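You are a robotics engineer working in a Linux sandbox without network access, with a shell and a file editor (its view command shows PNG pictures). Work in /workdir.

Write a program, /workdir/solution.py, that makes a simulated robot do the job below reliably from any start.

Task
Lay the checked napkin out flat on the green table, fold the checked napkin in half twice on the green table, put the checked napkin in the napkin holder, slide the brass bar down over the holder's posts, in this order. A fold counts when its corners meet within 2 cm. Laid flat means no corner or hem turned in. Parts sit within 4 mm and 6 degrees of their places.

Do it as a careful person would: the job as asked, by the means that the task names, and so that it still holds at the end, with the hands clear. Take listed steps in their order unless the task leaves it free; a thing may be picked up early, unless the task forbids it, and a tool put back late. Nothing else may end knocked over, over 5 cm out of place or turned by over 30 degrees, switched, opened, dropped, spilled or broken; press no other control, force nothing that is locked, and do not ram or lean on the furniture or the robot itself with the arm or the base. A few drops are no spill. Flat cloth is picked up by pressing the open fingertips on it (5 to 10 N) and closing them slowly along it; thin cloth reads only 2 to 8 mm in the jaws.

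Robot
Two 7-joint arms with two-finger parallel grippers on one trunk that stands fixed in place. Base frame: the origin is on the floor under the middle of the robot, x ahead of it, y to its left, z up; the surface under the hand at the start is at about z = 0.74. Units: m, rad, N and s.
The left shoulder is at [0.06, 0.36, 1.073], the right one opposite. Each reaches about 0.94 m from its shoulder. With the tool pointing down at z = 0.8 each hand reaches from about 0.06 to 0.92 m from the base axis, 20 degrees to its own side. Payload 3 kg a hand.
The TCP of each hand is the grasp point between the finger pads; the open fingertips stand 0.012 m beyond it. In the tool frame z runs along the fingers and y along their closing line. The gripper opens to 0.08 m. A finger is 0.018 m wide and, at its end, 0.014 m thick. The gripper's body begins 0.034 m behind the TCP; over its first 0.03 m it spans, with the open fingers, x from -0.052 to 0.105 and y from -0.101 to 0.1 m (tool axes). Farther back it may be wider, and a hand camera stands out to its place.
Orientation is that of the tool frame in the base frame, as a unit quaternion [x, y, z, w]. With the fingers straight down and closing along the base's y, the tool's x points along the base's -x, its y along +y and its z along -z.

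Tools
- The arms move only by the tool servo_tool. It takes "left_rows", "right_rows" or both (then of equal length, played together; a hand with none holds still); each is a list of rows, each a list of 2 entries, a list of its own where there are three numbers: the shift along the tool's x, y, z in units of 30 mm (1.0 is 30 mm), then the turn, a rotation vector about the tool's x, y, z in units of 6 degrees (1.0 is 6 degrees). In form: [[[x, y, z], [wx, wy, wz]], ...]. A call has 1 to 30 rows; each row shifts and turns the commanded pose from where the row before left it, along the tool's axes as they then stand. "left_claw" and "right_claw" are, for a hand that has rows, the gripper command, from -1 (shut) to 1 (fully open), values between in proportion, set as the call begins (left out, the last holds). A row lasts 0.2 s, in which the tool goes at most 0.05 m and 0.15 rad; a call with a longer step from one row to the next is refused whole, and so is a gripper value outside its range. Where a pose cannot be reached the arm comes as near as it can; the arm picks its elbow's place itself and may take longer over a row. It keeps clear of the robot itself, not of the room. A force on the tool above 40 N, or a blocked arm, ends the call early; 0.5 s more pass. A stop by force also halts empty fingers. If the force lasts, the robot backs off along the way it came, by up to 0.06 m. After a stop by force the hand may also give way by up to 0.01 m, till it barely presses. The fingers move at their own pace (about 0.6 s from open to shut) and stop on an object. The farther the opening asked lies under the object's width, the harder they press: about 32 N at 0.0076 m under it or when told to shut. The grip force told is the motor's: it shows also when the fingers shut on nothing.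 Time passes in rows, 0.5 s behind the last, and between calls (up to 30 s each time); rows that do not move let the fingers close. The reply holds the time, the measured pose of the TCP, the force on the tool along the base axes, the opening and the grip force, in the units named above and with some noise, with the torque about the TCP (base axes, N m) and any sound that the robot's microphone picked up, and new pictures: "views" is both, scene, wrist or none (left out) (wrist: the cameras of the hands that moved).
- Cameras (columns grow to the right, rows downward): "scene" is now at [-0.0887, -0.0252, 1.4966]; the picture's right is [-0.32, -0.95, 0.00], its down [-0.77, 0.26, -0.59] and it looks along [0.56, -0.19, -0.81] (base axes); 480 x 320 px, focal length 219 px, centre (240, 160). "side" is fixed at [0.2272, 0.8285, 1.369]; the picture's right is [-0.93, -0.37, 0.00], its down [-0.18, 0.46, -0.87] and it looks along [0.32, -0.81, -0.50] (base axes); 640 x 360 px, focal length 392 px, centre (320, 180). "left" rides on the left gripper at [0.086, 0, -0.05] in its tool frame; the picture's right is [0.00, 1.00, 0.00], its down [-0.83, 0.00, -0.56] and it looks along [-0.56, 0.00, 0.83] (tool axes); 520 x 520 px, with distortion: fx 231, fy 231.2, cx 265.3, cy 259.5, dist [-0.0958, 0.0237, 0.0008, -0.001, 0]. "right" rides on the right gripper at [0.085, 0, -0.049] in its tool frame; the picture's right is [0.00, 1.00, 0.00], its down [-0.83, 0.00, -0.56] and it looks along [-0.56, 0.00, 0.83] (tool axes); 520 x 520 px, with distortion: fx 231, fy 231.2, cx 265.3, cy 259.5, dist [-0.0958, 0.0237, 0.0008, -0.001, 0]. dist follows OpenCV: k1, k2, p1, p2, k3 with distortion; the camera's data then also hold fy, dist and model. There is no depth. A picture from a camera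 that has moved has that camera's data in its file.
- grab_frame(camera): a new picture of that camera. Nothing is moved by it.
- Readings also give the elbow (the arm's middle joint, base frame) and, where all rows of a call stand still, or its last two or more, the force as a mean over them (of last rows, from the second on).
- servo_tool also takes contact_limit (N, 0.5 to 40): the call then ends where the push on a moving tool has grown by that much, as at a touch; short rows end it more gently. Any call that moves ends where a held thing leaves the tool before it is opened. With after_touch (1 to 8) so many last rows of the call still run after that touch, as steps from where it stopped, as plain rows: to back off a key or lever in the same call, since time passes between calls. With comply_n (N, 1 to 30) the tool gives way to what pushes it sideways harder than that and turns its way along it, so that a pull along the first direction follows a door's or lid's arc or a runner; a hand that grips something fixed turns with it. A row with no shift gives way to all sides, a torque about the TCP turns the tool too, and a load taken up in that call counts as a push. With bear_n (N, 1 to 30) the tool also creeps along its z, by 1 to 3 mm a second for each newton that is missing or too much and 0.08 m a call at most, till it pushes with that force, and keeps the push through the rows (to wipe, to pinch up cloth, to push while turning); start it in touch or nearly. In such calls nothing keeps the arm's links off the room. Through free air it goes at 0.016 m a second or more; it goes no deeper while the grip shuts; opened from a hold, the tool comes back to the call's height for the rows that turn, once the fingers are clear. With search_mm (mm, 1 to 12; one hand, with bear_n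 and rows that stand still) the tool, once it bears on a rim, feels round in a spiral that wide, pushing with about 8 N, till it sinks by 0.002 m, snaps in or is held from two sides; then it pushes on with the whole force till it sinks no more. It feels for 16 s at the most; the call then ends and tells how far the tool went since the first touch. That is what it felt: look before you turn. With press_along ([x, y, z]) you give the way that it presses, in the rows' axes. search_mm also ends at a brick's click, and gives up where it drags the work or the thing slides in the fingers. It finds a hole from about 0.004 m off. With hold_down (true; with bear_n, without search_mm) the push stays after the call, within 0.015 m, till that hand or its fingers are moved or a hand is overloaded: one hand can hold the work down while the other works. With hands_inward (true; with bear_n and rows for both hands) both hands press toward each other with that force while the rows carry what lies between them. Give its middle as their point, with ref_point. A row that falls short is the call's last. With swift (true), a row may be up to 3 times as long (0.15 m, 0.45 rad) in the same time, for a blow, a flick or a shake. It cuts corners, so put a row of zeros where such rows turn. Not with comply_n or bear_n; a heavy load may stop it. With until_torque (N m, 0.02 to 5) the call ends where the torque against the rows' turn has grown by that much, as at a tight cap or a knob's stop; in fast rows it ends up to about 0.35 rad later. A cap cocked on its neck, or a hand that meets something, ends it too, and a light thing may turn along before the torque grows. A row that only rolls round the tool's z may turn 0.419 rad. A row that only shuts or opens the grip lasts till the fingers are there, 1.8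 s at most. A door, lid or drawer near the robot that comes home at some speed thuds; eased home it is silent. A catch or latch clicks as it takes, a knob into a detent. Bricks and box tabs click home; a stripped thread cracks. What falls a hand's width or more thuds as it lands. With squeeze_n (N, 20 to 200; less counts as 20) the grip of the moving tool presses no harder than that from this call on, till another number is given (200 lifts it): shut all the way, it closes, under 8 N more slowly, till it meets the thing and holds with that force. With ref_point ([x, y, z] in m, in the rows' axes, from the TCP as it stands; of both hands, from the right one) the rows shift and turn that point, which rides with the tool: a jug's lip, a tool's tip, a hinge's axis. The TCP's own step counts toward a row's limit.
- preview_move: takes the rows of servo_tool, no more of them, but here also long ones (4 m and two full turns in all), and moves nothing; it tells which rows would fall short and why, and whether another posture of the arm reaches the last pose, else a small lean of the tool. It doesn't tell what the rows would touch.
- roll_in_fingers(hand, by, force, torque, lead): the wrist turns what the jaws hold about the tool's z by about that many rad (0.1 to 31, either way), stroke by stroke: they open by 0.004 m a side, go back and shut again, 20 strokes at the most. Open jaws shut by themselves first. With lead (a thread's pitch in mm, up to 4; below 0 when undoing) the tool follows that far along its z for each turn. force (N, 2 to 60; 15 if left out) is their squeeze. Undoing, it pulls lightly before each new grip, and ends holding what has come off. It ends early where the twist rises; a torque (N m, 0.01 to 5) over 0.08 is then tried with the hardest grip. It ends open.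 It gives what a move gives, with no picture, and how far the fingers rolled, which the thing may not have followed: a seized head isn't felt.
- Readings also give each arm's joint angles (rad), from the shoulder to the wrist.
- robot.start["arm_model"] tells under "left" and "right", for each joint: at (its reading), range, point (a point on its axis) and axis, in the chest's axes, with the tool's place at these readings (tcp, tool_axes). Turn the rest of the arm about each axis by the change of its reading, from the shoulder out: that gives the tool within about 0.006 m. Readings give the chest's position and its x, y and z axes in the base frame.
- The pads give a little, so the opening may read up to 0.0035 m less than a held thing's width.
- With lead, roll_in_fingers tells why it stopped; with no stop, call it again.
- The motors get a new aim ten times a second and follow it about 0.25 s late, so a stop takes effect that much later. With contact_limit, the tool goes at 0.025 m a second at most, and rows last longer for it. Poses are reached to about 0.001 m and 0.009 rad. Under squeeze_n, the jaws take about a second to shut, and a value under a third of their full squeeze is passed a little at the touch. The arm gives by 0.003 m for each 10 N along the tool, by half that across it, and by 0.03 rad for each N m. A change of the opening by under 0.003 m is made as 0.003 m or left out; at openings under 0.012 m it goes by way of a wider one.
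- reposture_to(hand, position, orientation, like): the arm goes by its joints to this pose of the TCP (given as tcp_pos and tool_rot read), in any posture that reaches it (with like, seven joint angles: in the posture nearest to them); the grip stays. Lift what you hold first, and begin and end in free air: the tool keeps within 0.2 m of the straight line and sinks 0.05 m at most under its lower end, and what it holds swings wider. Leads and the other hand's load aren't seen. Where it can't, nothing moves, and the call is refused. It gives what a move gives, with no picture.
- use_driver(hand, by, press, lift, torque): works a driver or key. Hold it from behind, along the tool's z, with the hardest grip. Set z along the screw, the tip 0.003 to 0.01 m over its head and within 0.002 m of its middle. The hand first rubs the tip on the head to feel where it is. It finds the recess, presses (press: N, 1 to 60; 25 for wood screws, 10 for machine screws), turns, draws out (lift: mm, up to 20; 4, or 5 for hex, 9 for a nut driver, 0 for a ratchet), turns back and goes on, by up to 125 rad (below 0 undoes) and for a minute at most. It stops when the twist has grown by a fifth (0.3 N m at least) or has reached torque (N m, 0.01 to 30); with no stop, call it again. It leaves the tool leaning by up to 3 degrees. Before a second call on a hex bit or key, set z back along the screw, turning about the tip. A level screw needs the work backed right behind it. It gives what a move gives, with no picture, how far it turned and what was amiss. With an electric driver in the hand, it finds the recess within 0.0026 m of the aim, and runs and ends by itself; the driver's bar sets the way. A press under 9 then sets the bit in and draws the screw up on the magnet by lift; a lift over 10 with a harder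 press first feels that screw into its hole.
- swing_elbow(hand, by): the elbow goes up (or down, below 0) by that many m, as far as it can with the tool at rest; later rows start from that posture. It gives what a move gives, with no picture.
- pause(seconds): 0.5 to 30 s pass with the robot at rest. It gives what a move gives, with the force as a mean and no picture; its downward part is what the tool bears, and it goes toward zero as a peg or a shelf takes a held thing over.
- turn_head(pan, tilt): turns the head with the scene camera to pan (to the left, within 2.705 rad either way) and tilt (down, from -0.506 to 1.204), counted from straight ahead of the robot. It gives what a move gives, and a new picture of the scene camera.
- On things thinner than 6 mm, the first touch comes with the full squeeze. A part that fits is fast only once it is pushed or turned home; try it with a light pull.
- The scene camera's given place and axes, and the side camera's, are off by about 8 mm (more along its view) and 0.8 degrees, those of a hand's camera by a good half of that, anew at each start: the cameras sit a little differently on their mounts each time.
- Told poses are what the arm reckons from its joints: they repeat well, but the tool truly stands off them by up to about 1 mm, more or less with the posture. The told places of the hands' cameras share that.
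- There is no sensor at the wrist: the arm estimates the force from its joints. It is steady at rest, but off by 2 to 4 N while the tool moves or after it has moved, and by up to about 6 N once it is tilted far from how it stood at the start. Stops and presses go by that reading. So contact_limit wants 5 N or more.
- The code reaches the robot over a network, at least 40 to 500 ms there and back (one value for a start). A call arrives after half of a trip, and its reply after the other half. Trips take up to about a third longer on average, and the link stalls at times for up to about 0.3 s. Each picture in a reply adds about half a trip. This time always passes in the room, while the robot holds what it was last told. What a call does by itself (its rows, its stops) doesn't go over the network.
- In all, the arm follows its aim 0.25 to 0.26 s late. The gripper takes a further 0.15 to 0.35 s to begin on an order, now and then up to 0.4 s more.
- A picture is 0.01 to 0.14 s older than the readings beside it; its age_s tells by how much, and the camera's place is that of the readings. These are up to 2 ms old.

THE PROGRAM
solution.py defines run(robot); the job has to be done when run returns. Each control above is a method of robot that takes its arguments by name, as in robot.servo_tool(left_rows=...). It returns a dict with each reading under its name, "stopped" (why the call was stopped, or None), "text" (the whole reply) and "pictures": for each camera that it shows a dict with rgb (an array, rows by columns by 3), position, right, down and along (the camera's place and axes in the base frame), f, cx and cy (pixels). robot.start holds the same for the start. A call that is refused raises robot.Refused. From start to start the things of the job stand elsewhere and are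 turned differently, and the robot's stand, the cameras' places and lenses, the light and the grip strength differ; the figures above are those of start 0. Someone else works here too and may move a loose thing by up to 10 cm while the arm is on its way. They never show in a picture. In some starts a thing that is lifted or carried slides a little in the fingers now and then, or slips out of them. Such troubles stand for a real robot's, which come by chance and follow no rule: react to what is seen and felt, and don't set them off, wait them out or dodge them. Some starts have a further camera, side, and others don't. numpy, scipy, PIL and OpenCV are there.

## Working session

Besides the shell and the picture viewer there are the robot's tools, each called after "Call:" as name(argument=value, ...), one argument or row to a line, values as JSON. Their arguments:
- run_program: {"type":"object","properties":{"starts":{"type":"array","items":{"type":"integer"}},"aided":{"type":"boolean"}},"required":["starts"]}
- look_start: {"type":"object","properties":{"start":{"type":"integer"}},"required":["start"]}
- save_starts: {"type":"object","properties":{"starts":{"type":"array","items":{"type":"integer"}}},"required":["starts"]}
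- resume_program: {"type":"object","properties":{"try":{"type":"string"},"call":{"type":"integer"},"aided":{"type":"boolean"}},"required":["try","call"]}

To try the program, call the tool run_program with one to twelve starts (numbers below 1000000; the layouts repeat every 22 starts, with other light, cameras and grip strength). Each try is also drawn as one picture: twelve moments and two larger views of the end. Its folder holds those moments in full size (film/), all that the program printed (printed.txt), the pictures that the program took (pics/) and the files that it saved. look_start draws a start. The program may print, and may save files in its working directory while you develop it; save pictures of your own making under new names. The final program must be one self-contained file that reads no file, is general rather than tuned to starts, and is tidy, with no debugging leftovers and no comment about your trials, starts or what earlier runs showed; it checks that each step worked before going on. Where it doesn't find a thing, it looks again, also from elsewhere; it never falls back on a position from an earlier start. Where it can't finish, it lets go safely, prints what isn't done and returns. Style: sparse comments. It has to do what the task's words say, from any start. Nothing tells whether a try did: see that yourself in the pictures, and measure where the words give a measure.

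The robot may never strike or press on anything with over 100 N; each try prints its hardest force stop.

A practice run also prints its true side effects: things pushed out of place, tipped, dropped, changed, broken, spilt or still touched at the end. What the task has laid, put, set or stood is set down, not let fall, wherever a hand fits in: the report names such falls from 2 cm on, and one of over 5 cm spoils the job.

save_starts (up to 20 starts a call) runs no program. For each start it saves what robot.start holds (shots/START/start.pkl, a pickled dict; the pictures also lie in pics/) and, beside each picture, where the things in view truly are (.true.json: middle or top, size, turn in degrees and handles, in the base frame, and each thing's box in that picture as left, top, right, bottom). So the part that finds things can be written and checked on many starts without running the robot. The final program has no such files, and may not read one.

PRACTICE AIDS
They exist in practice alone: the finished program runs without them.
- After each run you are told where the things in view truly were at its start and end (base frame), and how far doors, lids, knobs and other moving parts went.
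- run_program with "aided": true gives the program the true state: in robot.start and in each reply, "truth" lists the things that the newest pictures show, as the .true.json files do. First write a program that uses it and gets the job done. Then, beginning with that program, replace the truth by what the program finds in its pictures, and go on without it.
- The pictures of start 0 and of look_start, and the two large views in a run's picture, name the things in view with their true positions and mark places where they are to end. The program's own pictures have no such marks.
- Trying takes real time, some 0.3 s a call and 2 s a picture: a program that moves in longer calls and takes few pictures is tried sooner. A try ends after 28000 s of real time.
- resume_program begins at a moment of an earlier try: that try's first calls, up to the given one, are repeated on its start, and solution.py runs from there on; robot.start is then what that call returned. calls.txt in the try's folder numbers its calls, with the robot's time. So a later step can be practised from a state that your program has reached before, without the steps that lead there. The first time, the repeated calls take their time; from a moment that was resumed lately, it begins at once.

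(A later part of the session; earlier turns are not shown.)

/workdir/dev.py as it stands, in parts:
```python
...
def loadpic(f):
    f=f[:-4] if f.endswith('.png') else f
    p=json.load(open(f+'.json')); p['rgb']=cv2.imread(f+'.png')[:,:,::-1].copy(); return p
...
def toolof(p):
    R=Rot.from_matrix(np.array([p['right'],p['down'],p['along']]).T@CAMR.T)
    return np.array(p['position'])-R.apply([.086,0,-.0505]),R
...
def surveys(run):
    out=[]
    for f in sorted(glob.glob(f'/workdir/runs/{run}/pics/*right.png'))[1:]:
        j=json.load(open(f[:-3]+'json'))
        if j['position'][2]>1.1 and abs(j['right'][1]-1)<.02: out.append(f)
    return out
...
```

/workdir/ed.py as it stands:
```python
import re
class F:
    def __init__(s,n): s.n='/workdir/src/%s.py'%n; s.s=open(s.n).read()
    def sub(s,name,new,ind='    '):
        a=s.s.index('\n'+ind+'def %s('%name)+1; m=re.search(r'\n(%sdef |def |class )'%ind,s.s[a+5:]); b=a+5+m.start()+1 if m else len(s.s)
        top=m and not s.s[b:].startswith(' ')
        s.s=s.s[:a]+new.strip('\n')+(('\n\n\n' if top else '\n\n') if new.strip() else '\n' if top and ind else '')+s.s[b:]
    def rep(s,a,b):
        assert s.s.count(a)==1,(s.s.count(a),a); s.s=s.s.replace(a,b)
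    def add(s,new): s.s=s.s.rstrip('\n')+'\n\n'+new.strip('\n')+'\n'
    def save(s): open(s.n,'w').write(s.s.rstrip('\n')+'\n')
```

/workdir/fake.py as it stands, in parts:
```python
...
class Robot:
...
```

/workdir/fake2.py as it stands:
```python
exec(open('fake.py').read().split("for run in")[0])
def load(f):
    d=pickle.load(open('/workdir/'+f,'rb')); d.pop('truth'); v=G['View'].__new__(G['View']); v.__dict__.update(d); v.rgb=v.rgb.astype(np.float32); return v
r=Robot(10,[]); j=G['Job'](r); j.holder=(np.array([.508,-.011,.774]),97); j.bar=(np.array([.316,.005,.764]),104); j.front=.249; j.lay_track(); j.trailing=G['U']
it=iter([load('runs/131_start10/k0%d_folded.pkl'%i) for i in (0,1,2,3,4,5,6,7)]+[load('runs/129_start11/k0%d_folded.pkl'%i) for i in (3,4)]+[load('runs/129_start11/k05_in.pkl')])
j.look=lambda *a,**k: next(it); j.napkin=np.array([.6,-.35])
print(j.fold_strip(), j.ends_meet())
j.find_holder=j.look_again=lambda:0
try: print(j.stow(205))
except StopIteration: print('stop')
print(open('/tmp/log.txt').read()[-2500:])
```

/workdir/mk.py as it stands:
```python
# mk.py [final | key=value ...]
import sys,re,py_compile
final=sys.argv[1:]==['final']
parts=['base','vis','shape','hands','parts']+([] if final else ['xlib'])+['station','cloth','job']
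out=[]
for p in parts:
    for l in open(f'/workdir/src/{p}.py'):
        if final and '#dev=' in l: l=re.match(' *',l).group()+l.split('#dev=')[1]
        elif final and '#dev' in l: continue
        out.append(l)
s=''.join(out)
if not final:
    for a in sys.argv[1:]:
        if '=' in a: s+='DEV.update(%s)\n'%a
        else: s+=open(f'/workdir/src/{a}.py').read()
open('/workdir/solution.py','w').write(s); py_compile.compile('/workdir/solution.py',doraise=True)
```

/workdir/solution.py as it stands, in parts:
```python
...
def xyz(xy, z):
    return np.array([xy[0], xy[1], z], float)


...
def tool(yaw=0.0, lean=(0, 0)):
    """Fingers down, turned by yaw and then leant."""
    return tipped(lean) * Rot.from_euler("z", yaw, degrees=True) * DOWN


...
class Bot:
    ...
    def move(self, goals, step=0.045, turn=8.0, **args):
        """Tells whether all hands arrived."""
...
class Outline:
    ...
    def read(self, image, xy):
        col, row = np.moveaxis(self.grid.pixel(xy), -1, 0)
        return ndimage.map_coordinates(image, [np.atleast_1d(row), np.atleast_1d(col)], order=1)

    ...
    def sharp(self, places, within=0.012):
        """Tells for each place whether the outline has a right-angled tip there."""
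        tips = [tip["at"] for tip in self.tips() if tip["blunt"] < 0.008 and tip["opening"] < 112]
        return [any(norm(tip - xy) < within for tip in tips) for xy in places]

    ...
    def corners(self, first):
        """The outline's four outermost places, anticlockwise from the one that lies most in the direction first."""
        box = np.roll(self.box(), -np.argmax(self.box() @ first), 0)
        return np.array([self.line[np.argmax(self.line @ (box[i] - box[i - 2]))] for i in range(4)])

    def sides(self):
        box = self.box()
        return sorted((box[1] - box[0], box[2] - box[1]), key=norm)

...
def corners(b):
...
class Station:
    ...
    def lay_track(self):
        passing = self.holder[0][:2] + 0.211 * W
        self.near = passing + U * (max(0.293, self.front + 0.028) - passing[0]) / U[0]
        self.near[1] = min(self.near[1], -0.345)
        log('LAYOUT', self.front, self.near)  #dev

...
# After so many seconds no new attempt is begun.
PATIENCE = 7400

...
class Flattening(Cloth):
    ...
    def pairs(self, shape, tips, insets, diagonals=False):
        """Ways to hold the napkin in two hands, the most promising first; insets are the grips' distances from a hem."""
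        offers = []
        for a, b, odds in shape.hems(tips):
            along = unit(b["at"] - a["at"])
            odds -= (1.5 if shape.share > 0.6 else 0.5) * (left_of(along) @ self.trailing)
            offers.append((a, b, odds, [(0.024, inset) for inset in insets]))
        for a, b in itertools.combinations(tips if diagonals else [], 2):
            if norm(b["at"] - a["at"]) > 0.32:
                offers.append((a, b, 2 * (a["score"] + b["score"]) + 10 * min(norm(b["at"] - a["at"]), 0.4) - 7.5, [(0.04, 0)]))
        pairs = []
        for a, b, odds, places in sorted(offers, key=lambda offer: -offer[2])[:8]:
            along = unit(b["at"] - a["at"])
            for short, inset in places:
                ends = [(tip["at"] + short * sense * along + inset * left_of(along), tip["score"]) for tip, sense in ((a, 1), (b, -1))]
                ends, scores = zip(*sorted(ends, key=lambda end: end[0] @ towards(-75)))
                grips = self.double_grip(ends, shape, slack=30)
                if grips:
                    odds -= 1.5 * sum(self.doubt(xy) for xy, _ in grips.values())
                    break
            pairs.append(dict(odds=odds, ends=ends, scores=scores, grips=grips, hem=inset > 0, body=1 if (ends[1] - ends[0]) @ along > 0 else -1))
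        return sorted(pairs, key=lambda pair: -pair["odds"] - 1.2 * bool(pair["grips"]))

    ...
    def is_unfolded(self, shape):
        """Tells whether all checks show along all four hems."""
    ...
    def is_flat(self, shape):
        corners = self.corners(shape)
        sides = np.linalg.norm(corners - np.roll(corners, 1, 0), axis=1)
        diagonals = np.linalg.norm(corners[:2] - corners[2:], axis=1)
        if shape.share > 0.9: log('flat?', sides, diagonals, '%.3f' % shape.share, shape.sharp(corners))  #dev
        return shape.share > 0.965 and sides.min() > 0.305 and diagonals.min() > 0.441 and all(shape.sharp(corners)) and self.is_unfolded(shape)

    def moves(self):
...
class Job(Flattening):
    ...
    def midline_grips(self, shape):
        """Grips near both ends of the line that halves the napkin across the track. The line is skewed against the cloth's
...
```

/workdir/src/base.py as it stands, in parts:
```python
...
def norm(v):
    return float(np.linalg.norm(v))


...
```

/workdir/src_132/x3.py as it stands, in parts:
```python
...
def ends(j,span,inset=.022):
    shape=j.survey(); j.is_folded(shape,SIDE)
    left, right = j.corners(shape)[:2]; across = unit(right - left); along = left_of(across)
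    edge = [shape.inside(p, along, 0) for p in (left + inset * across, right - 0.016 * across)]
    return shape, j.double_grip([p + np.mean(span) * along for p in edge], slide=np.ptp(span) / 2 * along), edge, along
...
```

```bash
cd /workdir; python3 mk.py final; python3 - <<'EOF'
import ast,re,builtins,symtable
s=open('solution.py').read(); t=ast.parse(s)
defs=[n.name for n in ast.walk(t) if isinstance(n,(ast.FunctionDef,ast.ClassDef))]
print('unused defs',[d for d in set(defs) if len(re.findall(r'\b'+d+r'\b',s))<2])
G={}; exec(s,G)
print('unused globals',[g for g in G if not g.startswith('__') and len(re.findall(r'\b'+g+r'\b',s))<2])
def walk(tb):
    for y in tb.get_symbols():
        if y.is_global() and y.is_referenced() and y.get_name() not in G and not hasattr(builtins,y.get_name()): print('undefined',y.get_name(),tb.get_name())
        if tb.get_type()=='function' and y.is_local() and not y.is_referenced() and not y.get_name().startswith(('_','.')) and not any(y.get_name() in [z.get_name() for z in c.get_symbols()] or any(y.get_name() in [z.get_name() for z in d.get_symbols()] for d in c.get_children()) for c in tb.get_children()): print('unused local',y.get_name(),tb.get_name())
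    for c in tb.get_children(): walk(c)
walk(symtable.symtable(s,'s','exec'))
print('self attrs undefined',{a for a in re.findall(r'self\.(\w+)',s) if a not in defs and not re.search(r'self\.'+a+r'\b[^\n]*=',s)})
print(len(s.split('\n')),'lines; long',[i+1 for i,l in enumerate(s.split('\n')) if len(l)>140], 'dev',re.findall(r'DEV|#dev|log\(\'|open\(',s))
EOF
python3 fake2.py 2>&1 | head -2; sed -n '/^# How far inside/,/def bar_in_hand/p' solution.py
```

```text
unused defs []
unused globals []
undefined edge top
unused local shifts shift
unused local opening claws
unused local g __init__
unused local s __init__
unused local shape __init__
unused local n cloth_mask
unused local run __init__
unused local n tips
unused local tips sharp
unused local box corners
unused local blue walnut
unused local length rectangle
unused local width rectangle
unused local span rectangle
unused local sunk rectangle
unused local x hole
unused local pos find_held_bar
unused local rot find_held_bar
unused local pose misses
unused local self overhead
unused local self over
unused local heights over
unused local xy over
unused local rot over
unused local turn stroke
unused local way smooth
unused local self corners
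unused local short pairs
unused local way spread
unused local span spread
unused local low spread
unused local across spread
unused local left on_hem
unused local right on_hem
unused local way fold_along_middle
unused local up fold_along_middle
unused local top fold_along_middle
unused local self is_folded
unused local far end_grips
unused local shape fold_over
unused local turn fold_over
unused local lean fold_over
unused local self bar_to
self attrs undefined set()
1511 lines; long [1004, 1146, 1373, 1380] dev []
True True
stop
# How far inside the strip's end the outer and the inner finger stand for the second fold.
END = -0.004, 0.051
# How far that fold is slid out over the table's end to be gripped.
OVERHANG = 0.032


class Job(Flattening):
    def __init__(self, robot):
        super().__init__(robot)
        self.done = 0

    def midline_grips(self, shape):
        """Grips near both ends of the line that halves the napkin across the track. The line is skewed against the cloth's
        shear, and so that the layer that will be inside the second fold gets the shorter way round it."""
        corners, ends = self.corners(shape), []
        shear = wrap(heading(np.dot((-1, -1, 1, 1), corners)) - heading(np.dot((-1, 1, 1, -1), corners)) - 90)
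        skew = np.clip(0.0013 + 0.00075 * shear, -0.0012, 0.0032)
        for near, far, sense in zip(corners[:2], corners[:1:-1], (-1, 1)):
            along = unit(far - near)
            inward = sense * left_of(along)
            a, b = (shape.inside(p + 0.035 * inward, way, 0) for p, way in ((near, along), (far, -along)))
            middle, count = shape.halfway(a, b)
            middle = (middle if abs(count - SIDE / CHECK) < 0.8 else (a + b) / 2) + (0.0025 + sense * skew) * along
            ends.append(shape.inside(middle - 0.02 * inward, inward, 0) + 0.035 * inward)
        grips = self.double_grip(ends)
        return grips if self.reachable(grips) else None

    def fold_along_middle(self, grips):
        """Pinches the napkin up along its middle, so that its halves hang together, and lays them down."""
        if not self.pinch(grips, gaps=(0.045,), force=14):
            return False
        way = ((0, 0.19), (0.03, 0.155), (0.09, 0.11), (0.17, 0.06), (0.22, 0.035), (0.25, 0.022), (0.27, 0.013))
        up = grips["left"][0], 0.19, heading(self.chord())
        stations = self.first_fitting([[up] + [(self.track(top - s, 0.04), z, ACROSS) for s, z in way] for top in (0.42, 0.4, 0.38, 0.35)])
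        self.carry(stations[:2], 0.03)
        self.bot.call("pause", seconds=1)
        self.lay(self.abreast(stations[2:]), 0.02)
        self.napkin = stations[-1][0] + self.chord() / 2 + 0.07 * U
        self.let_go(HANDS, 0.04)
        self.released, self.trailing = [], U
        return True

    def is_folded(self, shape, length, slack=0):
        """Tells whether the outline is half a napkin wide and this long, with no layer standing out."""
        short, long = map(norm, shape.sides())
        return (0.155 < short < SIDE / 2 + 0.019 + slack and length - 0.02 < long < length + 0.021 + slack
                and shape.area > 0.88 * (short - slack) * long)

    def ironed(self, length, out):
        """The outline of the napkin folded to this length, once its rucks are stroked out, away from the crease; else None."""
        for share in (0.8, 0.3, 0.5, 0.85, 0.15, None):
            shape = self.survey()
            rucks = shape.rucks(0.018, 0.0004)
            if not len(rucks):
                return shape if self.is_folded(shape, length) else None
            if not share or not self.is_folded(shape, length, 0.02):
                return None
            spot = rucks[np.argsort(rucks @ left_of(out))[int(share * len(rucks))]]
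            way = unit(spot - shape.centre + 0.3 * out)
            behind = ((spot - rucks) @ way)[abs(cross(rucks - spot, way)) < 0.012]
            if not self.smooth_at(shape.inside(spot - (behind[behind < 0.06].max() + 0.03) * way, way, 0.018), way):
                return None

    def shove(self, hand, shape, crease, goal, turn):
        """Slides the folded napkin's middle to the goal and turns it, with the fingertips in line with its crease."""
        middle = shape.box().mean(0)
        self.go(self.alone(hand))
        rot = tool(either_way(hand, (middle + goal) / 2, crease + turn / 2) - turn / 2)
        self.stroke({hand: (middle, rot)}, 0.08, goal - middle, turn)
        self.napkin = goal

    def end_grips(self, shape):
        """Grips across the strip's near end, the places on that end before them, and the direction of its open side."""
        left, right, _, far = self.corners(shape)
        side = [shape.inside(left + share * (far - left), left_of(unit(left - far)), 0) for share in (0.08, 0.92)]
        along = unit(side[1] - side[0])
        edge = [shape.inside(p, along, 0) for p in (left - 0.022 * left_of(along), right + 0.016 * left_of(along))]
        grips = self.double_grip([p + np.mean(END) * along for p in edge], slide=np.ptp(END) / 2 * along)
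        return self.reachable(grips) and (grips, edge, along)

    def fold_over(self, shape, grips, edge, along):
        """Pushes the strip's near end against the inner fingers, so that both layers rise in one loop, and lays it on the far end."""
        if not self.pinch(grips, np.arange(np.ptp(END), 0.012, -0.012), 16, along):
            return False
        lengths = np.clip([norm(shape.inside(p + SIDE * along, -along, 0) - p) for p in edge], SIDE - 0.004, SIDE + 0.016)
        half, held, across = lengths[0] / 2, END[1], heading(self.chord())
        turn = wrap(heading(self.chord() + (lengths[1] - lengths[0]) * along) - across)
        top, end = half - held - 0.015, 2 * half - held + 0.005
        way = ((held + 0.045, 0.05, 0), (half - 0.02, top, 0), (half + 0.02, top, 0), (end - 0.035, 0.05, 0.5), (end, 0.013, 1))
        for lean in (15, 12, 9, 6, 3, 0):
            ways = self.abreast([(edge[0] + s * along, z, across + turn * s / end, -lean * part * along) for s, z, part in way])
            if self.bot.can({hand: [*poses, (poses[-1][0] + xyz(0.004 * along, 0), None)] for hand, poses in ways.items()}):
                break
        self.lay(ways, 0.02)
        self.napkin = np.mean(edge, 0) + 1.5 * half * along
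        grips = {hand: (self.bot.tips(hand)[:2] - 0.025 * along, tipped(lean * along) * self.bot.rot(hand)) for hand in HANDS}
        self.let_go(HANDS, 0.03, away=along)
        self.open_loop(grips, along)
        return True

    def open_loop(self, grips, along):
        """Strokes out the loop that the fingers have left in the upper layers, just beyond these grips."""
        left, out = grips["left"][0], unit(along + left_of(along))
        self.smooth_at(left - 0.04 * along, along)
        if self.reachable(grips):
            self.smooth(grips, along)
        else:
            for xy, _ in grips.values():
                self.smooth_at(xy, along)
        self.smooth_at(left + 0.054 * along - 0.03 * out, out)

    def ends_meet(self):
        """Tells whether the twice folded napkin lies smooth, with its open side hardly longer than half a hem."""
        shape = self.ironed(SIDE / 2, U)
        if not shape:
            return False
        near, _, _, far = self.corners(shape)
        along = unit(far - near)
        a, b = (shape.inside(p - 0.02 * left_of(along), way, 0) for p, way in ((near, along), (far, -along)))
        return norm(b - a) < SIDE / 2 + 0.013

    def fold_strip(self):
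        """Slides the strip to where both hands reach both its ends, and folds it. Tells whether that was done."""
        bearing = heading(self.in_holder(0.113, -0.125) - SHOULDER["left"]) - 3.5
        place, axis = SHOULDER["left"] + 0.87 * towards(bearing), bearing + 85
        for _ in range(7):
            shape = self.ironed(SIDE, self.trailing)
            if not shape:
                break
            crease = heading(shape.sides()[1])
            turn = wrap(axis - crease - 45, 180) + 45
            grips = abs(turn) < 4 and norm(shape.box().mean(0) - place) < 0.016 and self.end_grips(shape)
            if not grips:
                self.shove("right", shape, crease, place, turn)
                self.trailing = -W
            elif self.fold_over(shape, *grips):
                return True
        return False

    def fold_twice(self):
        self.done = 0
        grips = self.flatten(self.midline_grips)
        self.done = 1
        return self.fold_along_middle(grips) and self.fold_strip() and self.ends_meet()

    def stow(self, facing):
        """Slides the napkin, whose last fold faces this way, out over the table's left end and takes it from there."""
        self.find_holder()
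        for _ in range(10):
            shape = self.ironed(SIDE / 2, -towards(facing))
            if not shape:
                return False
            self.done = 2
            middle, facing = shape.box().mean(0), facing + wrap(heading(shape.sides()[1]) - facing, 90)
            (x, y), turn = self.holder_xy(middle), float(np.clip(wrap(90 - facing), -90, 90))
            if y < -0.06 or abs(turn) > 8:
                goal = self.in_holder(0.25, 0 if x > 0.22 else min(y, -0.28))
                self.shove("right" if y < 0.06 else "left", shape, facing + 90, goal, turn)
                facing += turn
                continue
            edge = np.array([self.in_holder(0.225, 0)[0], table_edge(shape.view, self.in_holder(0.26, 0.17), Y)[1]])
            depth = norm(shape.inside(middle + SIDE / 4 * towards(facing), -towards(facing), 0) - middle)
            self.shove("left", shape, facing + 90, edge + (OVERHANG - depth) * Y, turn)
            if self.clamp(edge) and self.bring():
                return self.lies_in_holder()
        return False

    def clamp(self, edge):
        """Grips the fold that stands out over this place on the table's left end, with one finger above it and one below."""
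        bot, rot = self.bot, tool(180, -80 * Y)
        p = xyz(edge + 0.005 * Y, TABLE + 0.004) - rot.apply(0.012 * UP)
        way = [(p + xyz(s * Y, z), tool(180, -lean * Y)) for s, z, lean in ((0.02, 0.16, 40), (0.06, 0.06, 80), (0.045, 0, 80))]
        bot.move({"left": way}, **claws(["left"], 0.08))
        if bot.move({"left": (p, rot)}, step=0.008, contact_limit=8):
            for opening in (0.05, 0.025, 0):
                bot.jaws(["left"], opening)
        if not 0.0008 < bot.gap("left") < 0.02:
            bot.jaws(["left"], 0.08)
            bot.move({"left": way[::-1]}, step=0.02)
            return False
        way = [(p + xyz(-s * Y, z), tool(180, -lean * Y)) for s, z, lean in ((0, 0.02, 70), (0.01, 0.06, 45), (0.04, 0.125, 15), (0.11, 0.19, 0))]
        bot.move({"left": way}, step=0.015, turn=5)
        return self.holds(["left"])

    def bring(self):
        """Draws what hangs from the left hand in over the holder's far wall, which combs its layers straight, and lays it down."""
        bot, ahead, way = self.bot, towards(self.holder[1] + 90), []
        for x, z, lean in ((0.2, 0.165, 0), (0.17, 0.138, 0), (0.08, 0.135, 0), (0.05, 0.11, 8), (0.01, 0.075, 18), (-0.035, 0.035, 27), (-0.06, 0.014, 30)):
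            rot = tool(self.holder[1] - 180, -lean * ahead)
            way.append((tip_at(self.in_holder(x, 0), FLOOR + z, rot), rot))
        bot.move({"left": way[0]}, step=0.025)
        self.napkin = bot.pos("left")[:2]
        if not self.holds(["left"]):
            return False
        self.lay({"left": way[1:]}, 0.015)
        bot.jaws(["left"], 0.016)
        bot.shift(["left"], xyz(0.012 * ahead, 0.002), xyz(0.03 * ahead, 0.016), xyz(0.04 * ahead, 0.07), step=0.008)
        self.napkin = self.in_holder(0, 0)
        return True

    def lies_in_holder(self):
        """Tells whether the napkin's checks form a smooth square between the holder's walls."""
        self.look_again()
        shape = self.outline(self.holder[0][:2], 0.32)
        if not shape.found:
            return False
        short, long = map(norm, shape.sides())
        farthest = max(abs(self.holder_xy(xy)).max() for xy in shape.line)
        return short > 0.147 and long < 0.178 and farthest < INSIDE + 0.004 and not len(shape.rucks(0.004, 0.0002))

    def bar_in_hand(self, view, expected):
```

```bash
cd /workdir; sed -n '1004p;1146p' solution.py; python3 - <<'EOF'
from ed import F
c=F('cloth')
c.rep("PATIENCE = 7400","PATIENCE = 7800")
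c.rep('''            pairs.append(dict(odds=odds, ends=ends, scores=scores, grips=grips, hem=inset > 0, body=1 if (ends[1] - ends[0]) @ along > 0 else -1))
''','''            body = 1 if (ends[1] - ends[0]) @ along > 0 else -1
            pairs.append(dict(odds=odds, ends=ends, scores=scores, grips=grips, hem=inset > 0, body=body))
''')
c.rep('''        return shape.share > 0.965 and sides.min() > 0.305 and diagonals.min() > 0.441 and all(shape.sharp(corners)) and self.is_unfolded(shape)
''','''        return (shape.share > 0.965 and sides.min() > 0.305 and diagonals.min() > 0.441
                and all(shape.sharp(corners)) and self.is_unfolded(shape))
''')
c.save()
j=F('job')
j.rep('''        way = [(p + xyz(-s * Y, z), tool(180, -lean * Y)) for s, z, lean in ((0, 0.02, 70), (0.01, 0.06, 45), (0.04, 0.125, 15), (0.11, 0.19, 0))]
        bot.move({"left": way}, step=0.015, turn=5)
''','''        up = (0, 0.02, 70), (0.01, 0.06, 45), (0.04, 0.125, 15), (0.11, 0.19, 0)
        bot.move({"left": [(p + xyz(-s * Y, z), tool(180, -lean * Y)) for s, z, lean in up]}, step=0.015, turn=5)
''')
j.rep('''        for x, z, lean in ((0.2, 0.165, 0), (0.17, 0.138, 0), (0.08, 0.135, 0), (0.05, 0.11, 8), (0.01, 0.075, 18), (-0.035, 0.035, 27), (-0.06, 0.014, 30)):
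''','''        for x, z, lean in ((0.2, 0.165, 0), (0.17, 0.138, 0), (0.08, 0.135, 0), (0.05, 0.11, 8),
                           (0.01, 0.075, 18), (-0.035, 0.035, 27), (-0.06, 0.014, 30)):
''')
j.save()
EOF
python3 mk.py final; awk 'length>140' solution.py | wc -l; python3 fake2.py 2>&1 | head -2; python3 fake.py runs/132_start10 runs/132_start0 2>&1 | tail -5; cat > fake4.py <<'EOF'
exec(open('fake.py').read().split("for run in")[0])
for run in sys.argv[1:]:
    st=10; ps=[loadpic(f) for f in surveys(run)[4:]]; views=[G['View'](p,*toolof(p)) for p in ps]
    r=Robot(st,views); j=G['Job'](r); j.holder=(np.array([.492,-.02,.774]),90); j.bar=(np.array([.32,-.02,.764]),90); j.front=.249; j.lay_track()
    for v in views:
        s=G['Outline'](v,v.p[:2],.742,[np.array(p)+9 for p in ((0,0),(1,0),(1,1),(0,1))])
        if s.found and s.whole and j.is_flat(s):
            c=j.corners(s); H=G['heading']; g=j.midline_grips(s)
            print(run,'shear %.1f'%G['wrap'](H(np.dot((-1,-1,1,1),c))-H(np.dot((-1,1,1,-1),c))-90), g and [x[0].round(3) for x in g.values()], ((c[0]+c[3])/2).round(3), ((c[1]+c[2])/2).round(3))
EOF
python3 fake4.py runs/132_start{0,1,10,14,21} runs/129_start{10,7} 2>&1 | tail -12; cp -r src src_133; cp solution.py sol_133.py
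```

```text
            pairs.append(dict(odds=odds, ends=ends, scores=scores, grips=grips, hem=inset > 0, body=1 if (ends[1] - ends[0]) @ along > 0 else -1))
        return shape.share > 0.965 and sides.min() > 0.305 and diagonals.min() > 0.441 and all(shape.sharp(corners)) and self.is_unfolded(shape)
0
True True
stop
```

```bash
cd /workdir; grep -n "def surveys" -A6 dev.py; ls runs/132_start10/pics | grep -c right; cat > fake4.py <<'EOF'
exec(open('fake.py').read().split("for run in")[0])
import glob
for run in sys.argv[1:]:
    fs=sorted(glob.glob('/workdir/'+run+'/pics/*_right.png'))[7:]
    r=Robot(10,[]); j=G['Job'](r); j.holder=(np.array([.442,-.02,.774]),90); j.bar=(np.array([.28,-.02,.764]),90); j.front=.2; j.lay_track()
    for f in fs[:30]:
        p=loadpic(f); v=G['View'](p,*toolof(p))
        s=G['Outline'](v,v.p[:2],.742,[np.array(p)+9 for p in ((0,0),(1,0),(1,1),(0,1))])
        if s.found and s.share>.96:
            c=j.corners(s); H=G['heading']; g=j.midline_grips(s)
            print(run,f[-14:],j.is_flat(s),'shear %.1f'%G['wrap'](H(np.dot((-1,-1,1,1),c))-H(np.dot((-1,1,1,-1),c))-90), g and ['%.1f'%(1000*(x[0]-m)@G['U']) for x,m in zip(g.values(),((c[0]+c[3])/2,(c[1]+c[2])/2))])
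EOF
python3 fake4.py runs/132_start{0,1,10,14,21} runs/129_start{10,7} 2>&1 | tail -22
```

```text
22:def surveys(run):
23-    out=[]
24-    for f in sorted(glob.glob(f'/workdir/runs/{run}/pics/*right.png'))[1:]:
25-        j=json.load(open(f[:-3]+'json'))
26-        if j['position'][2]>1.1 and abs(j['right'][1]-1)<.02: out.append(f)
27-    return out
28-def truthjob(Job,st_):
80
runs/132_start0 /175_right.png False shear 0.3 ['1.1', '-5.5']
runs/132_start0 /178_right.png True shear -1.3 ['9.9', '-5.7']
runs/132_start1 /240_right.png True shear -1.3 ['2.5', '1.3']
runs/132_start10 /148_right.png True shear 0.5 ['0.0', '2.5']
runs/132_start14 /202_right.png True shear 2.6 ['7.0', '5.1']
runs/132_start14 /212_right.png True shear 1.8 None
runs/132_start14 /230_right.png False shear 4.1 ['-6.0', '4.1']
runs/132_start14 /233_right.png True shear 1.4 ['1.8', '3.5']
runs/132_start21 /179_right.png True shear 1.5 None
runs/129_start10 /157_right.png False shear 1.5 ['0.2', '-0.4']
runs/129_start10 /365_right.png False shear -5.1 ['9.5', '3.4']
runs/129_start10 /376_right.png False shear -4.8 ['10.1', '2.7']
runs/129_start10 /400_right.png False shear -3.8 None
runs/129_start7 /195_right.png False shear 4.8 None
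runs/129_start7 /206_right.png False shear 4.6 ['-4.9', '7.4']
runs/129_start7 /218_right.png True shear 3.5 ['-0.7', '7.9']
```

```bash
cd /workdir; cmp solution.py src/sol_133.py 2>/dev/null || cmp solution.py sol_133.py; grep -n "PATIENCE" solution.py; wc solution.py; python3 -c "import ast;ast.parse(open('solution.py').read())"
```

```text
766:PATIENCE = 7800
941:        self.deadline = time.monotonic() + PATIENCE
 1513  9651 77502 solution.py
```

Call:
run_program(
  starts=[100,101,102,103,104,105,106,107,108,109],
  aided=false,
)

```text
start 100: the program ran to its end; ended at 823 s after 486 calls; force stops 0; side effects: none; picture: runs/133_start100/film.png
truly, at the start (base frame, m): checked napkin middle [0.524, -0.735, 0.759], its own corners [[0.623, -0.712, 0.741], [0.545, -0.81, 0.741], [0.542, -0.845, 0.758], [0.48, -0.639, 0.741]], 26% lying open; green table top [0.646, -0.3, 0.74], turned -90.0 degrees; napkin holder top [0.492, -0.02, 0.756], turned -90.0 degrees; brass bar middle [0.327, -0.02, 0.757], turned -90.0 degrees; napkin holder middle [0.492, -0.02, 0.784], turned -90.0 degrees; slim maple board middle [0.455, -0.02, 0.745], turned -90.0 degrees
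truly, at the end (base frame, m): checked napkin middle [0.491, -0.018, 0.759], its own corners [[0.564, 0.061, 0.765], [0.57, 0.064, 0.76], [0.572, 0.063, 0.759], [0.569, 0.051, 0.757]], 27% lying open; green table top [0.646, -0.3, 0.74], turned -90.0 degrees; napkin holder top [0.492, -0.02, 0.756], turned -90.0 degrees; brass bar middle [0.491, -0.018, 0.781], turned -90.0 degrees; napkin holder middle [0.492, -0.02, 0.784], turned -90.0 degrees; slim maple board middle [0.455, -0.02, 0.745], turned -90.0 degrees

start 101: the program ran to its end; ended at 1020 s after 566 calls; force stops 5, the hardest at 40 N; side effects: none; picture: runs/133_start101/film.png
truly, at the start (base frame, m): checked napkin middle [0.61, -0.707, 0.759], its own corners [[0.71, -0.66, 0.741], [0.653, -0.765, 0.742], [0.659, -0.758, 0.756], [0.513, -0.616, 0.741]], 25% lying open; green table top [0.596, -0.3, 0.74], turned -90.0 degrees; napkin holder top [0.442, -0.02, 0.756], turned -90.0 degrees; brass bar middle [0.269, -0.097, 0.757], turned -85.0 degrees; napkin holder middle [0.442, -0.02, 0.784], turned -90.0 degrees; slim maple board middle [0.405, -0.02, 0.745], turned -90.0 degrees
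truly, at the end (base frame, m): checked napkin middle [0.438, -0.016, 0.759], its own corners [[0.518, 0.064, 0.761], [0.516, 0.059, 0.757], [0.517, 0.06, 0.768], [0.52, 0.056, 0.767]], 26% lying open; green table top [0.596, -0.3, 0.74], turned -90.0 degrees; napkin holder top [0.442, -0.02, 0.756], turned -90.0 degrees; brass bar middle [0.442, -0.019, 0.781], turned -90.0 degrees; napkin holder middle [0.442, -0.02, 0.784], turned -90.0 degrees; slim maple board middle [0.405, -0.02, 0.745], turned -90.0 degrees

start 102: the program ran to its end; ended at 926 s after 490 calls; force stops 2, the hardest at 40 N; side effects: none; picture: runs/133_start102/film.png
truly, at the start (base frame, m): checked napkin middle [0.552, -0.694, 0.764], its own corners [[0.648, -0.698, 0.741], [0.555, -0.765, 0.742], [0.533, -0.778, 0.76], [0.522, -0.577, 0.741]], 29% lying open; green table top [0.646, -0.3, 0.74], turned -90.0 degrees; napkin holder top [0.492, -0.02, 0.756], turned -90.0 degrees; brass bar middle [0.322, 0.056, 0.757], turned -104.0 degrees; napkin holder middle [0.492, -0.02, 0.784], turned -90.0 degrees; slim maple board middle [0.455, -0.02, 0.745], turned -90.0 degrees
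truly, at the end (base frame, m): checked napkin middle [0.493, -0.021, 0.762], its own corners [[0.565, 0.061, 0.757], [0.537, 0.017, 0.759], [0.571, 0.059, 0.763], [0.573, 0.058, 0.763]], 25% lying open; green table top [0.646, -0.3, 0.74], turned -90.0 degrees; napkin holder top [0.491, -0.02, 0.756], turned -90.0 degrees; brass bar middle [0.492, -0.019, 0.781], turned -90.0 degrees; napkin holder middle [0.491, -0.02, 0.784], turned -90.0 degrees; slim maple board middle [0.455, -0.02, 0.745], turned -90.0 degrees

start 103: the program ran to its end; ended at 825 s after 473 calls; force stops 0; side effects: none; picture: runs/133_start103/film.png
truly, at the start (base frame, m): checked napkin middle [0.548, -0.756, 0.76], its own corners [[0.644, -0.726, 0.741], [0.559, -0.805, 0.741], [0.551, -0.839, 0.77], [0.461, -0.622, 0.741]], 29% lying open; green table top [0.646, -0.3, 0.74], turned -90.0 degrees; napkin holder top [0.492, -0.02, 0.756], turned -90.0 degrees; brass bar middle [0.305, -0.006, 0.757], turned -70.0 degrees; napkin holder middle [0.492, -0.02, 0.784], turned -90.0 degrees; slim maple board middle [0.455, -0.02, 0.745], turned -90.0 degrees
truly, at the end (base frame, m): checked napkin middle [0.493, -0.02, 0.761], its own corners [[0.57, 0.052, 0.757], [0.575, 0.055, 0.76], [0.575, 0.055, 0.761], [0.568, 0.044, 0.756]], 24% lying open; green table top [0.646, -0.3, 0.74], turned -90.0 degrees; napkin holder top [0.492, -0.02, 0.756], turned -90.0 degrees; brass bar middle [0.492, -0.019, 0.781], turned -90.0 degrees; napkin holder middle [0.492, -0.02, 0.784], turned -90.0 degrees; slim maple board middle [0.455, -0.02, 0.745], turned -90.0 degrees

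start 104: the program ran to its end; ended at 1681 s after 929 calls; force stops 4, the hardest at 40 N; side effects: none; picture: runs/133_start104/film.png
truly, at the start (base frame, m): checked napkin middle [0.564, -0.756, 0.763], its own corners [[0.65, -0.679, 0.748], [0.62, -0.807, 0.742], [0.639, -0.786, 0.76], [0.477, -0.66, 0.741]], 22% lying open; green table top [0.596, -0.35, 0.74], turned -90.0 degrees; napkin holder top [0.442, -0.07, 0.756], turned -90.0 degrees; brass bar middle [0.276, 0.016, 0.757], turned -98.0 degrees; napkin holder middle [0.442, -0.07, 0.784], turned -90.0 degrees; slim maple board middle [0.405, -0.07, 0.745], turned -90.0 degrees
truly, at the end (base frame, m): checked napkin middle [0.439, -0.071, 0.759], its own corners [[0.514, 0.009, 0.762], [0.519, 0.008, 0.757], [0.518, 0.003, 0.757], [0.511, 0.01, 0.756]], 27% lying open; green table top [0.596, -0.35, 0.74], turned -90.0 degrees; napkin holder top [0.442, -0.07, 0.756], turned -90.0 degrees; brass bar middle [0.442, -0.069, 0.781], turned -90.0 degrees; napkin holder middle [0.442, -0.07, 0.784], turned -90.0 degrees; slim maple board middle [0.405, -0.07, 0.745], turned -90.0 degrees

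start 105: the program ran to its end; ended at 716 s after 396 calls; force stops 0; side effects: none; picture: runs/133_start105/film.png
truly, at the start (base frame, m): checked napkin middle [0.583, -0.699, 0.761], its own corners [[0.649, -0.619, 0.741], [0.639, -0.74, 0.741], [0.657, -0.781, 0.764], [0.476, -0.638, 0.741]], 28% lying open; green table top [0.646, -0.3, 0.74], turned -90.0 degrees; napkin holder top [0.492, -0.02, 0.756], turned -90.0 degrees; brass bar middle [0.319, 0.069, 0.757], turned 96.0 degrees; napkin holder middle [0.492, -0.02, 0.784], turned -90.0 degrees; slim maple board middle [0.455, -0.02, 0.745], turned -90.0 degrees
truly, at the end (base frame, m): checked napkin middle [0.488, -0.02, 0.759], its own corners [[0.56, 0.055, 0.757], [0.562, 0.061, 0.757], [0.574, 0.057, 0.758], [0.572, 0.053, 0.764]], 27% lying open; green table top [0.646, -0.3, 0.74], turned -90.0 degrees; napkin holder top [0.492, -0.02, 0.756], turned -90.0 degrees; brass bar middle [0.492, -0.019, 0.781], turned 90.0 degrees; napkin holder middle [0.492, -0.02, 0.784], turned -90.0 degrees; slim maple board middle [0.455, -0.02, 0.745], turned -90.0 degrees

start 106: the program ran to its end; ended at 1930 s after 1099 calls; force stops 1, the hardest at 40 N; side effects: none; picture: runs/133_start106/film.png
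truly, at the start (base frame, m): checked napkin middle [0.545, -0.715, 0.764], its own corners [[0.604, -0.633, 0.741], [0.605, -0.749, 0.742], [0.565, -0.757, 0.748], [0.413, -0.642, 0.741]], 27% lying open; green table top [0.596, -0.3, 0.74], turned -90.0 degrees; napkin holder top [0.442, -0.02, 0.756], turned -90.0 degrees; brass bar middle [0.277, -0.02, 0.757], turned -90.0 degrees; napkin holder middle [0.442, -0.02, 0.784], turned -90.0 degrees; slim maple board middle [0.405, -0.02, 0.745], turned -90.0 degrees
truly, at the end (base frame, m): checked napkin middle [0.438, -0.021, 0.76], its own corners [[0.522, 0.048, 0.757], [0.527, 0.048, 0.758], [0.531, 0.053, 0.76], [0.5, 0.063, 0.764]], 27% lying open; green table top [0.596, -0.3, 0.74], turned -90.0 degrees; napkin holder top [0.441, -0.02, 0.756], turned -90.0 degrees; brass bar middle [0.441, -0.019, 0.781], turned -90.0 degrees; napkin holder middle [0.441, -0.02, 0.784], turned -90.0 degrees; slim maple board middle [0.405, -0.02, 0.745], turned -90.0 degrees

start 107: the program ran to its end; ended at 1638 s after 847 calls; force stops 1, the hardest at 40 N; side effects: none; picture: runs/133_start107/film.png
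truly, at the start (base frame, m): checked napkin middle [0.562, -0.733, 0.761], its own corners [[0.656, -0.683, 0.741], [0.608, -0.794, 0.742], [0.59, -0.847, 0.747], [0.466, -0.638, 0.741]], 28% lying open; green table top [0.596, -0.3, 0.74], turned -90.0 degrees; napkin holder top [0.442, -0.02, 0.756], turned -90.0 degrees; brass bar middle [0.277, -0.02, 0.757], turned -90.0 degrees; napkin holder middle [0.442, -0.02, 0.784], turned -90.0 degrees; slim maple board middle [0.405, -0.02, 0.745], turned -90.0 degrees
truly, at the end (base frame, m): checked napkin middle [0.438, -0.022, 0.759], its own corners [[0.517, 0.053, 0.757], [0.519, 0.054, 0.757], [0.525, 0.056, 0.767], [0.502, 0.049, 0.76]], 25% lying open; green table top [0.596, -0.3, 0.74], turned -90.0 degrees; napkin holder top [0.442, -0.02, 0.756], turned -90.0 degrees; brass bar middle [0.444, -0.019, 0.781], turned -90.0 degrees; napkin holder middle [0.442, -0.02, 0.784], turned -90.0 degrees; slim maple board middle [0.405, -0.02, 0.745], turned -90.0 degrees

start 108: the program ran to its end; ended at 2956 s after 1479 calls; force stops 6, the hardest at 45 N; side effects: none; picture: runs/133_start108/film.png
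truly, at the start (base frame, m): checked napkin middle [0.613, -0.717, 0.764], its own corners [[0.687, -0.67, 0.741], [0.647, -0.777, 0.741], [0.598, -0.821, 0.782], [0.528, -0.636, 0.741]], 23% lying open; green table top [0.646, -0.3, 0.74], turned -90.0 degrees; napkin holder top [0.492, -0.02, 0.756], turned -90.0 degrees; brass bar middle [0.327, -0.02, 0.757], turned -90.0 degrees; napkin holder middle [0.492, -0.02, 0.784], turned -90.0 degrees; slim maple board middle [0.455, -0.02, 0.745], turned -90.0 degrees
truly, at the end (base frame, m): checked napkin middle [0.49, -0.018, 0.76], its own corners [[0.568, 0.064, 0.757], [0.557, 0.062, 0.757], [0.572, 0.059, 0.764], [0.574, 0.058, 0.757]], 26% lying open; green table top [0.646, -0.3, 0.74], turned -90.0 degrees; napkin holder top [0.492, -0.02, 0.756], turned -90.0 degrees; brass bar middle [0.492, -0.02, 0.781], turned -90.0 degrees; napkin holder middle [0.492, -0.02, 0.784], turned -90.0 degrees; slim maple board middle [0.455, -0.02, 0.745], turned -90.0 degrees

start 109: the program ran to its end; ended at 886 s after 477 calls; force stops 0; side effects: none; picture: runs/133_start109/film.png
truly, at the start (base frame, m): checked napkin middle [0.523, -0.727, 0.762], its own corners [[0.617, -0.697, 0.741], [0.558, -0.794, 0.742], [0.563, -0.778, 0.771], [0.457, -0.631, 0.741]], 21% lying open; green table top [0.596, -0.3, 0.74], turned -90.0 degrees; napkin holder top [0.442, -0.02, 0.756], turned -90.0 degrees; brass bar middle [0.277, -0.02, 0.757], turned -90.0 degrees; napkin holder middle [0.442, -0.02, 0.784], turned -90.0 degrees; slim maple board middle [0.405, -0.02, 0.745], turned -90.0 degrees
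truly, at the end (base frame, m): checked napkin middle [0.436, -0.02, 0.759], its own corners [[0.518, 0.058, 0.759], [0.514, 0.05, 0.766], [0.513, 0.059, 0.766], [0.51, 0.06, 0.756]], 26% lying open; green table top [0.596, -0.3, 0.74], turned -90.0 degrees; napkin holder top [0.442, -0.02, 0.756], turned -90.0 degrees; brass bar middle [0.442, -0.019, 0.781], turned -90.0 degrees; napkin holder middle [0.442, -0.02, 0.784], turned -90.0 degrees; slim maple board middle [0.405, -0.02, 0.745], turned -90.0 degrees
```

```bash
cd /workdir; for s in 100 101 102 103 104 105 106 107 108 109; do echo "== $s"; cat runs/133_start$s/printed.txt | tail -8; done; python3 - <<'E'
import numpy as np, itertools
C={100:[[0.564, 0.061, 0.765], [0.57, 0.064, 0.76], [0.572, 0.063, 0.759], [0.569, 0.051, 0.757]],
101:[[0.518, 0.064, 0.761], [0.516, 0.059, 0.757], [0.517, 0.06, 0.768], [0.52, 0.056, 0.767]],
102:[[0.565, 0.061, 0.757], [0.537, 0.017, 0.759], [0.571, 0.059, 0.763], [0.573, 0.058, 0.763]],
103:[[0.57, 0.052, 0.757], [0.575, 0.055, 0.76], [0.575, 0.055, 0.761], [0.568, 0.044, 0.756]],
104:[[0.514, 0.009, 0.762], [0.519, 0.008, 0.757], [0.518, 0.003, 0.757], [0.511, 0.01, 0.756]],
105:[[0.56, 0.055, 0.757], [0.562, 0.061, 0.757], [0.574, 0.057, 0.758], [0.572, 0.053, 0.764]],
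106:[[0.522, 0.048, 0.757], [0.527, 0.048, 0.758], [0.531, 0.053, 0.76], [0.5, 0.063, 0.764]],
107:[[0.517, 0.053, 0.757], [0.519, 0.054, 0.757], [0.525, 0.056, 0.767], [0.502, 0.049, 0.76]],
108:[[0.568, 0.064, 0.757], [0.557, 0.062, 0.757], [0.572, 0.059, 0.764], [0.574, 0.058, 0.757]],
109:[[0.518, 0.058, 0.759], [0.514, 0.05, 0.766], [0.513, 0.059, 0.766], [0.51, 0.06, 0.756]]}
for k,c in C.items():
    c=np.array(c); print(k, [round(1000*np.linalg.norm(c[i]-c[j])) for i,j in itertools.combinations(range(4),2)])
E
```

```text
== 100
== 101
== 102
== 103
== 104
== 105
== 106
== 107
== 108
== 109
100 [8, 10, 14, 2, 13, 13]
101 [7, 8, 10, 11, 11, 5]
102 [52, 9, 10, 54, 55, 2]
103 [7, 7, 8, 1, 14, 14]
104 [7, 9, 7, 5, 8, 10]
105 [6, 14, 14, 13, 15, 7]
106 [5, 11, 28, 7, 31, 33]
107 [2, 13, 16, 12, 18, 25]
108 [11, 9, 8, 17, 17, 7]
109 [11, 9, 9, 9, 15, 10]
```

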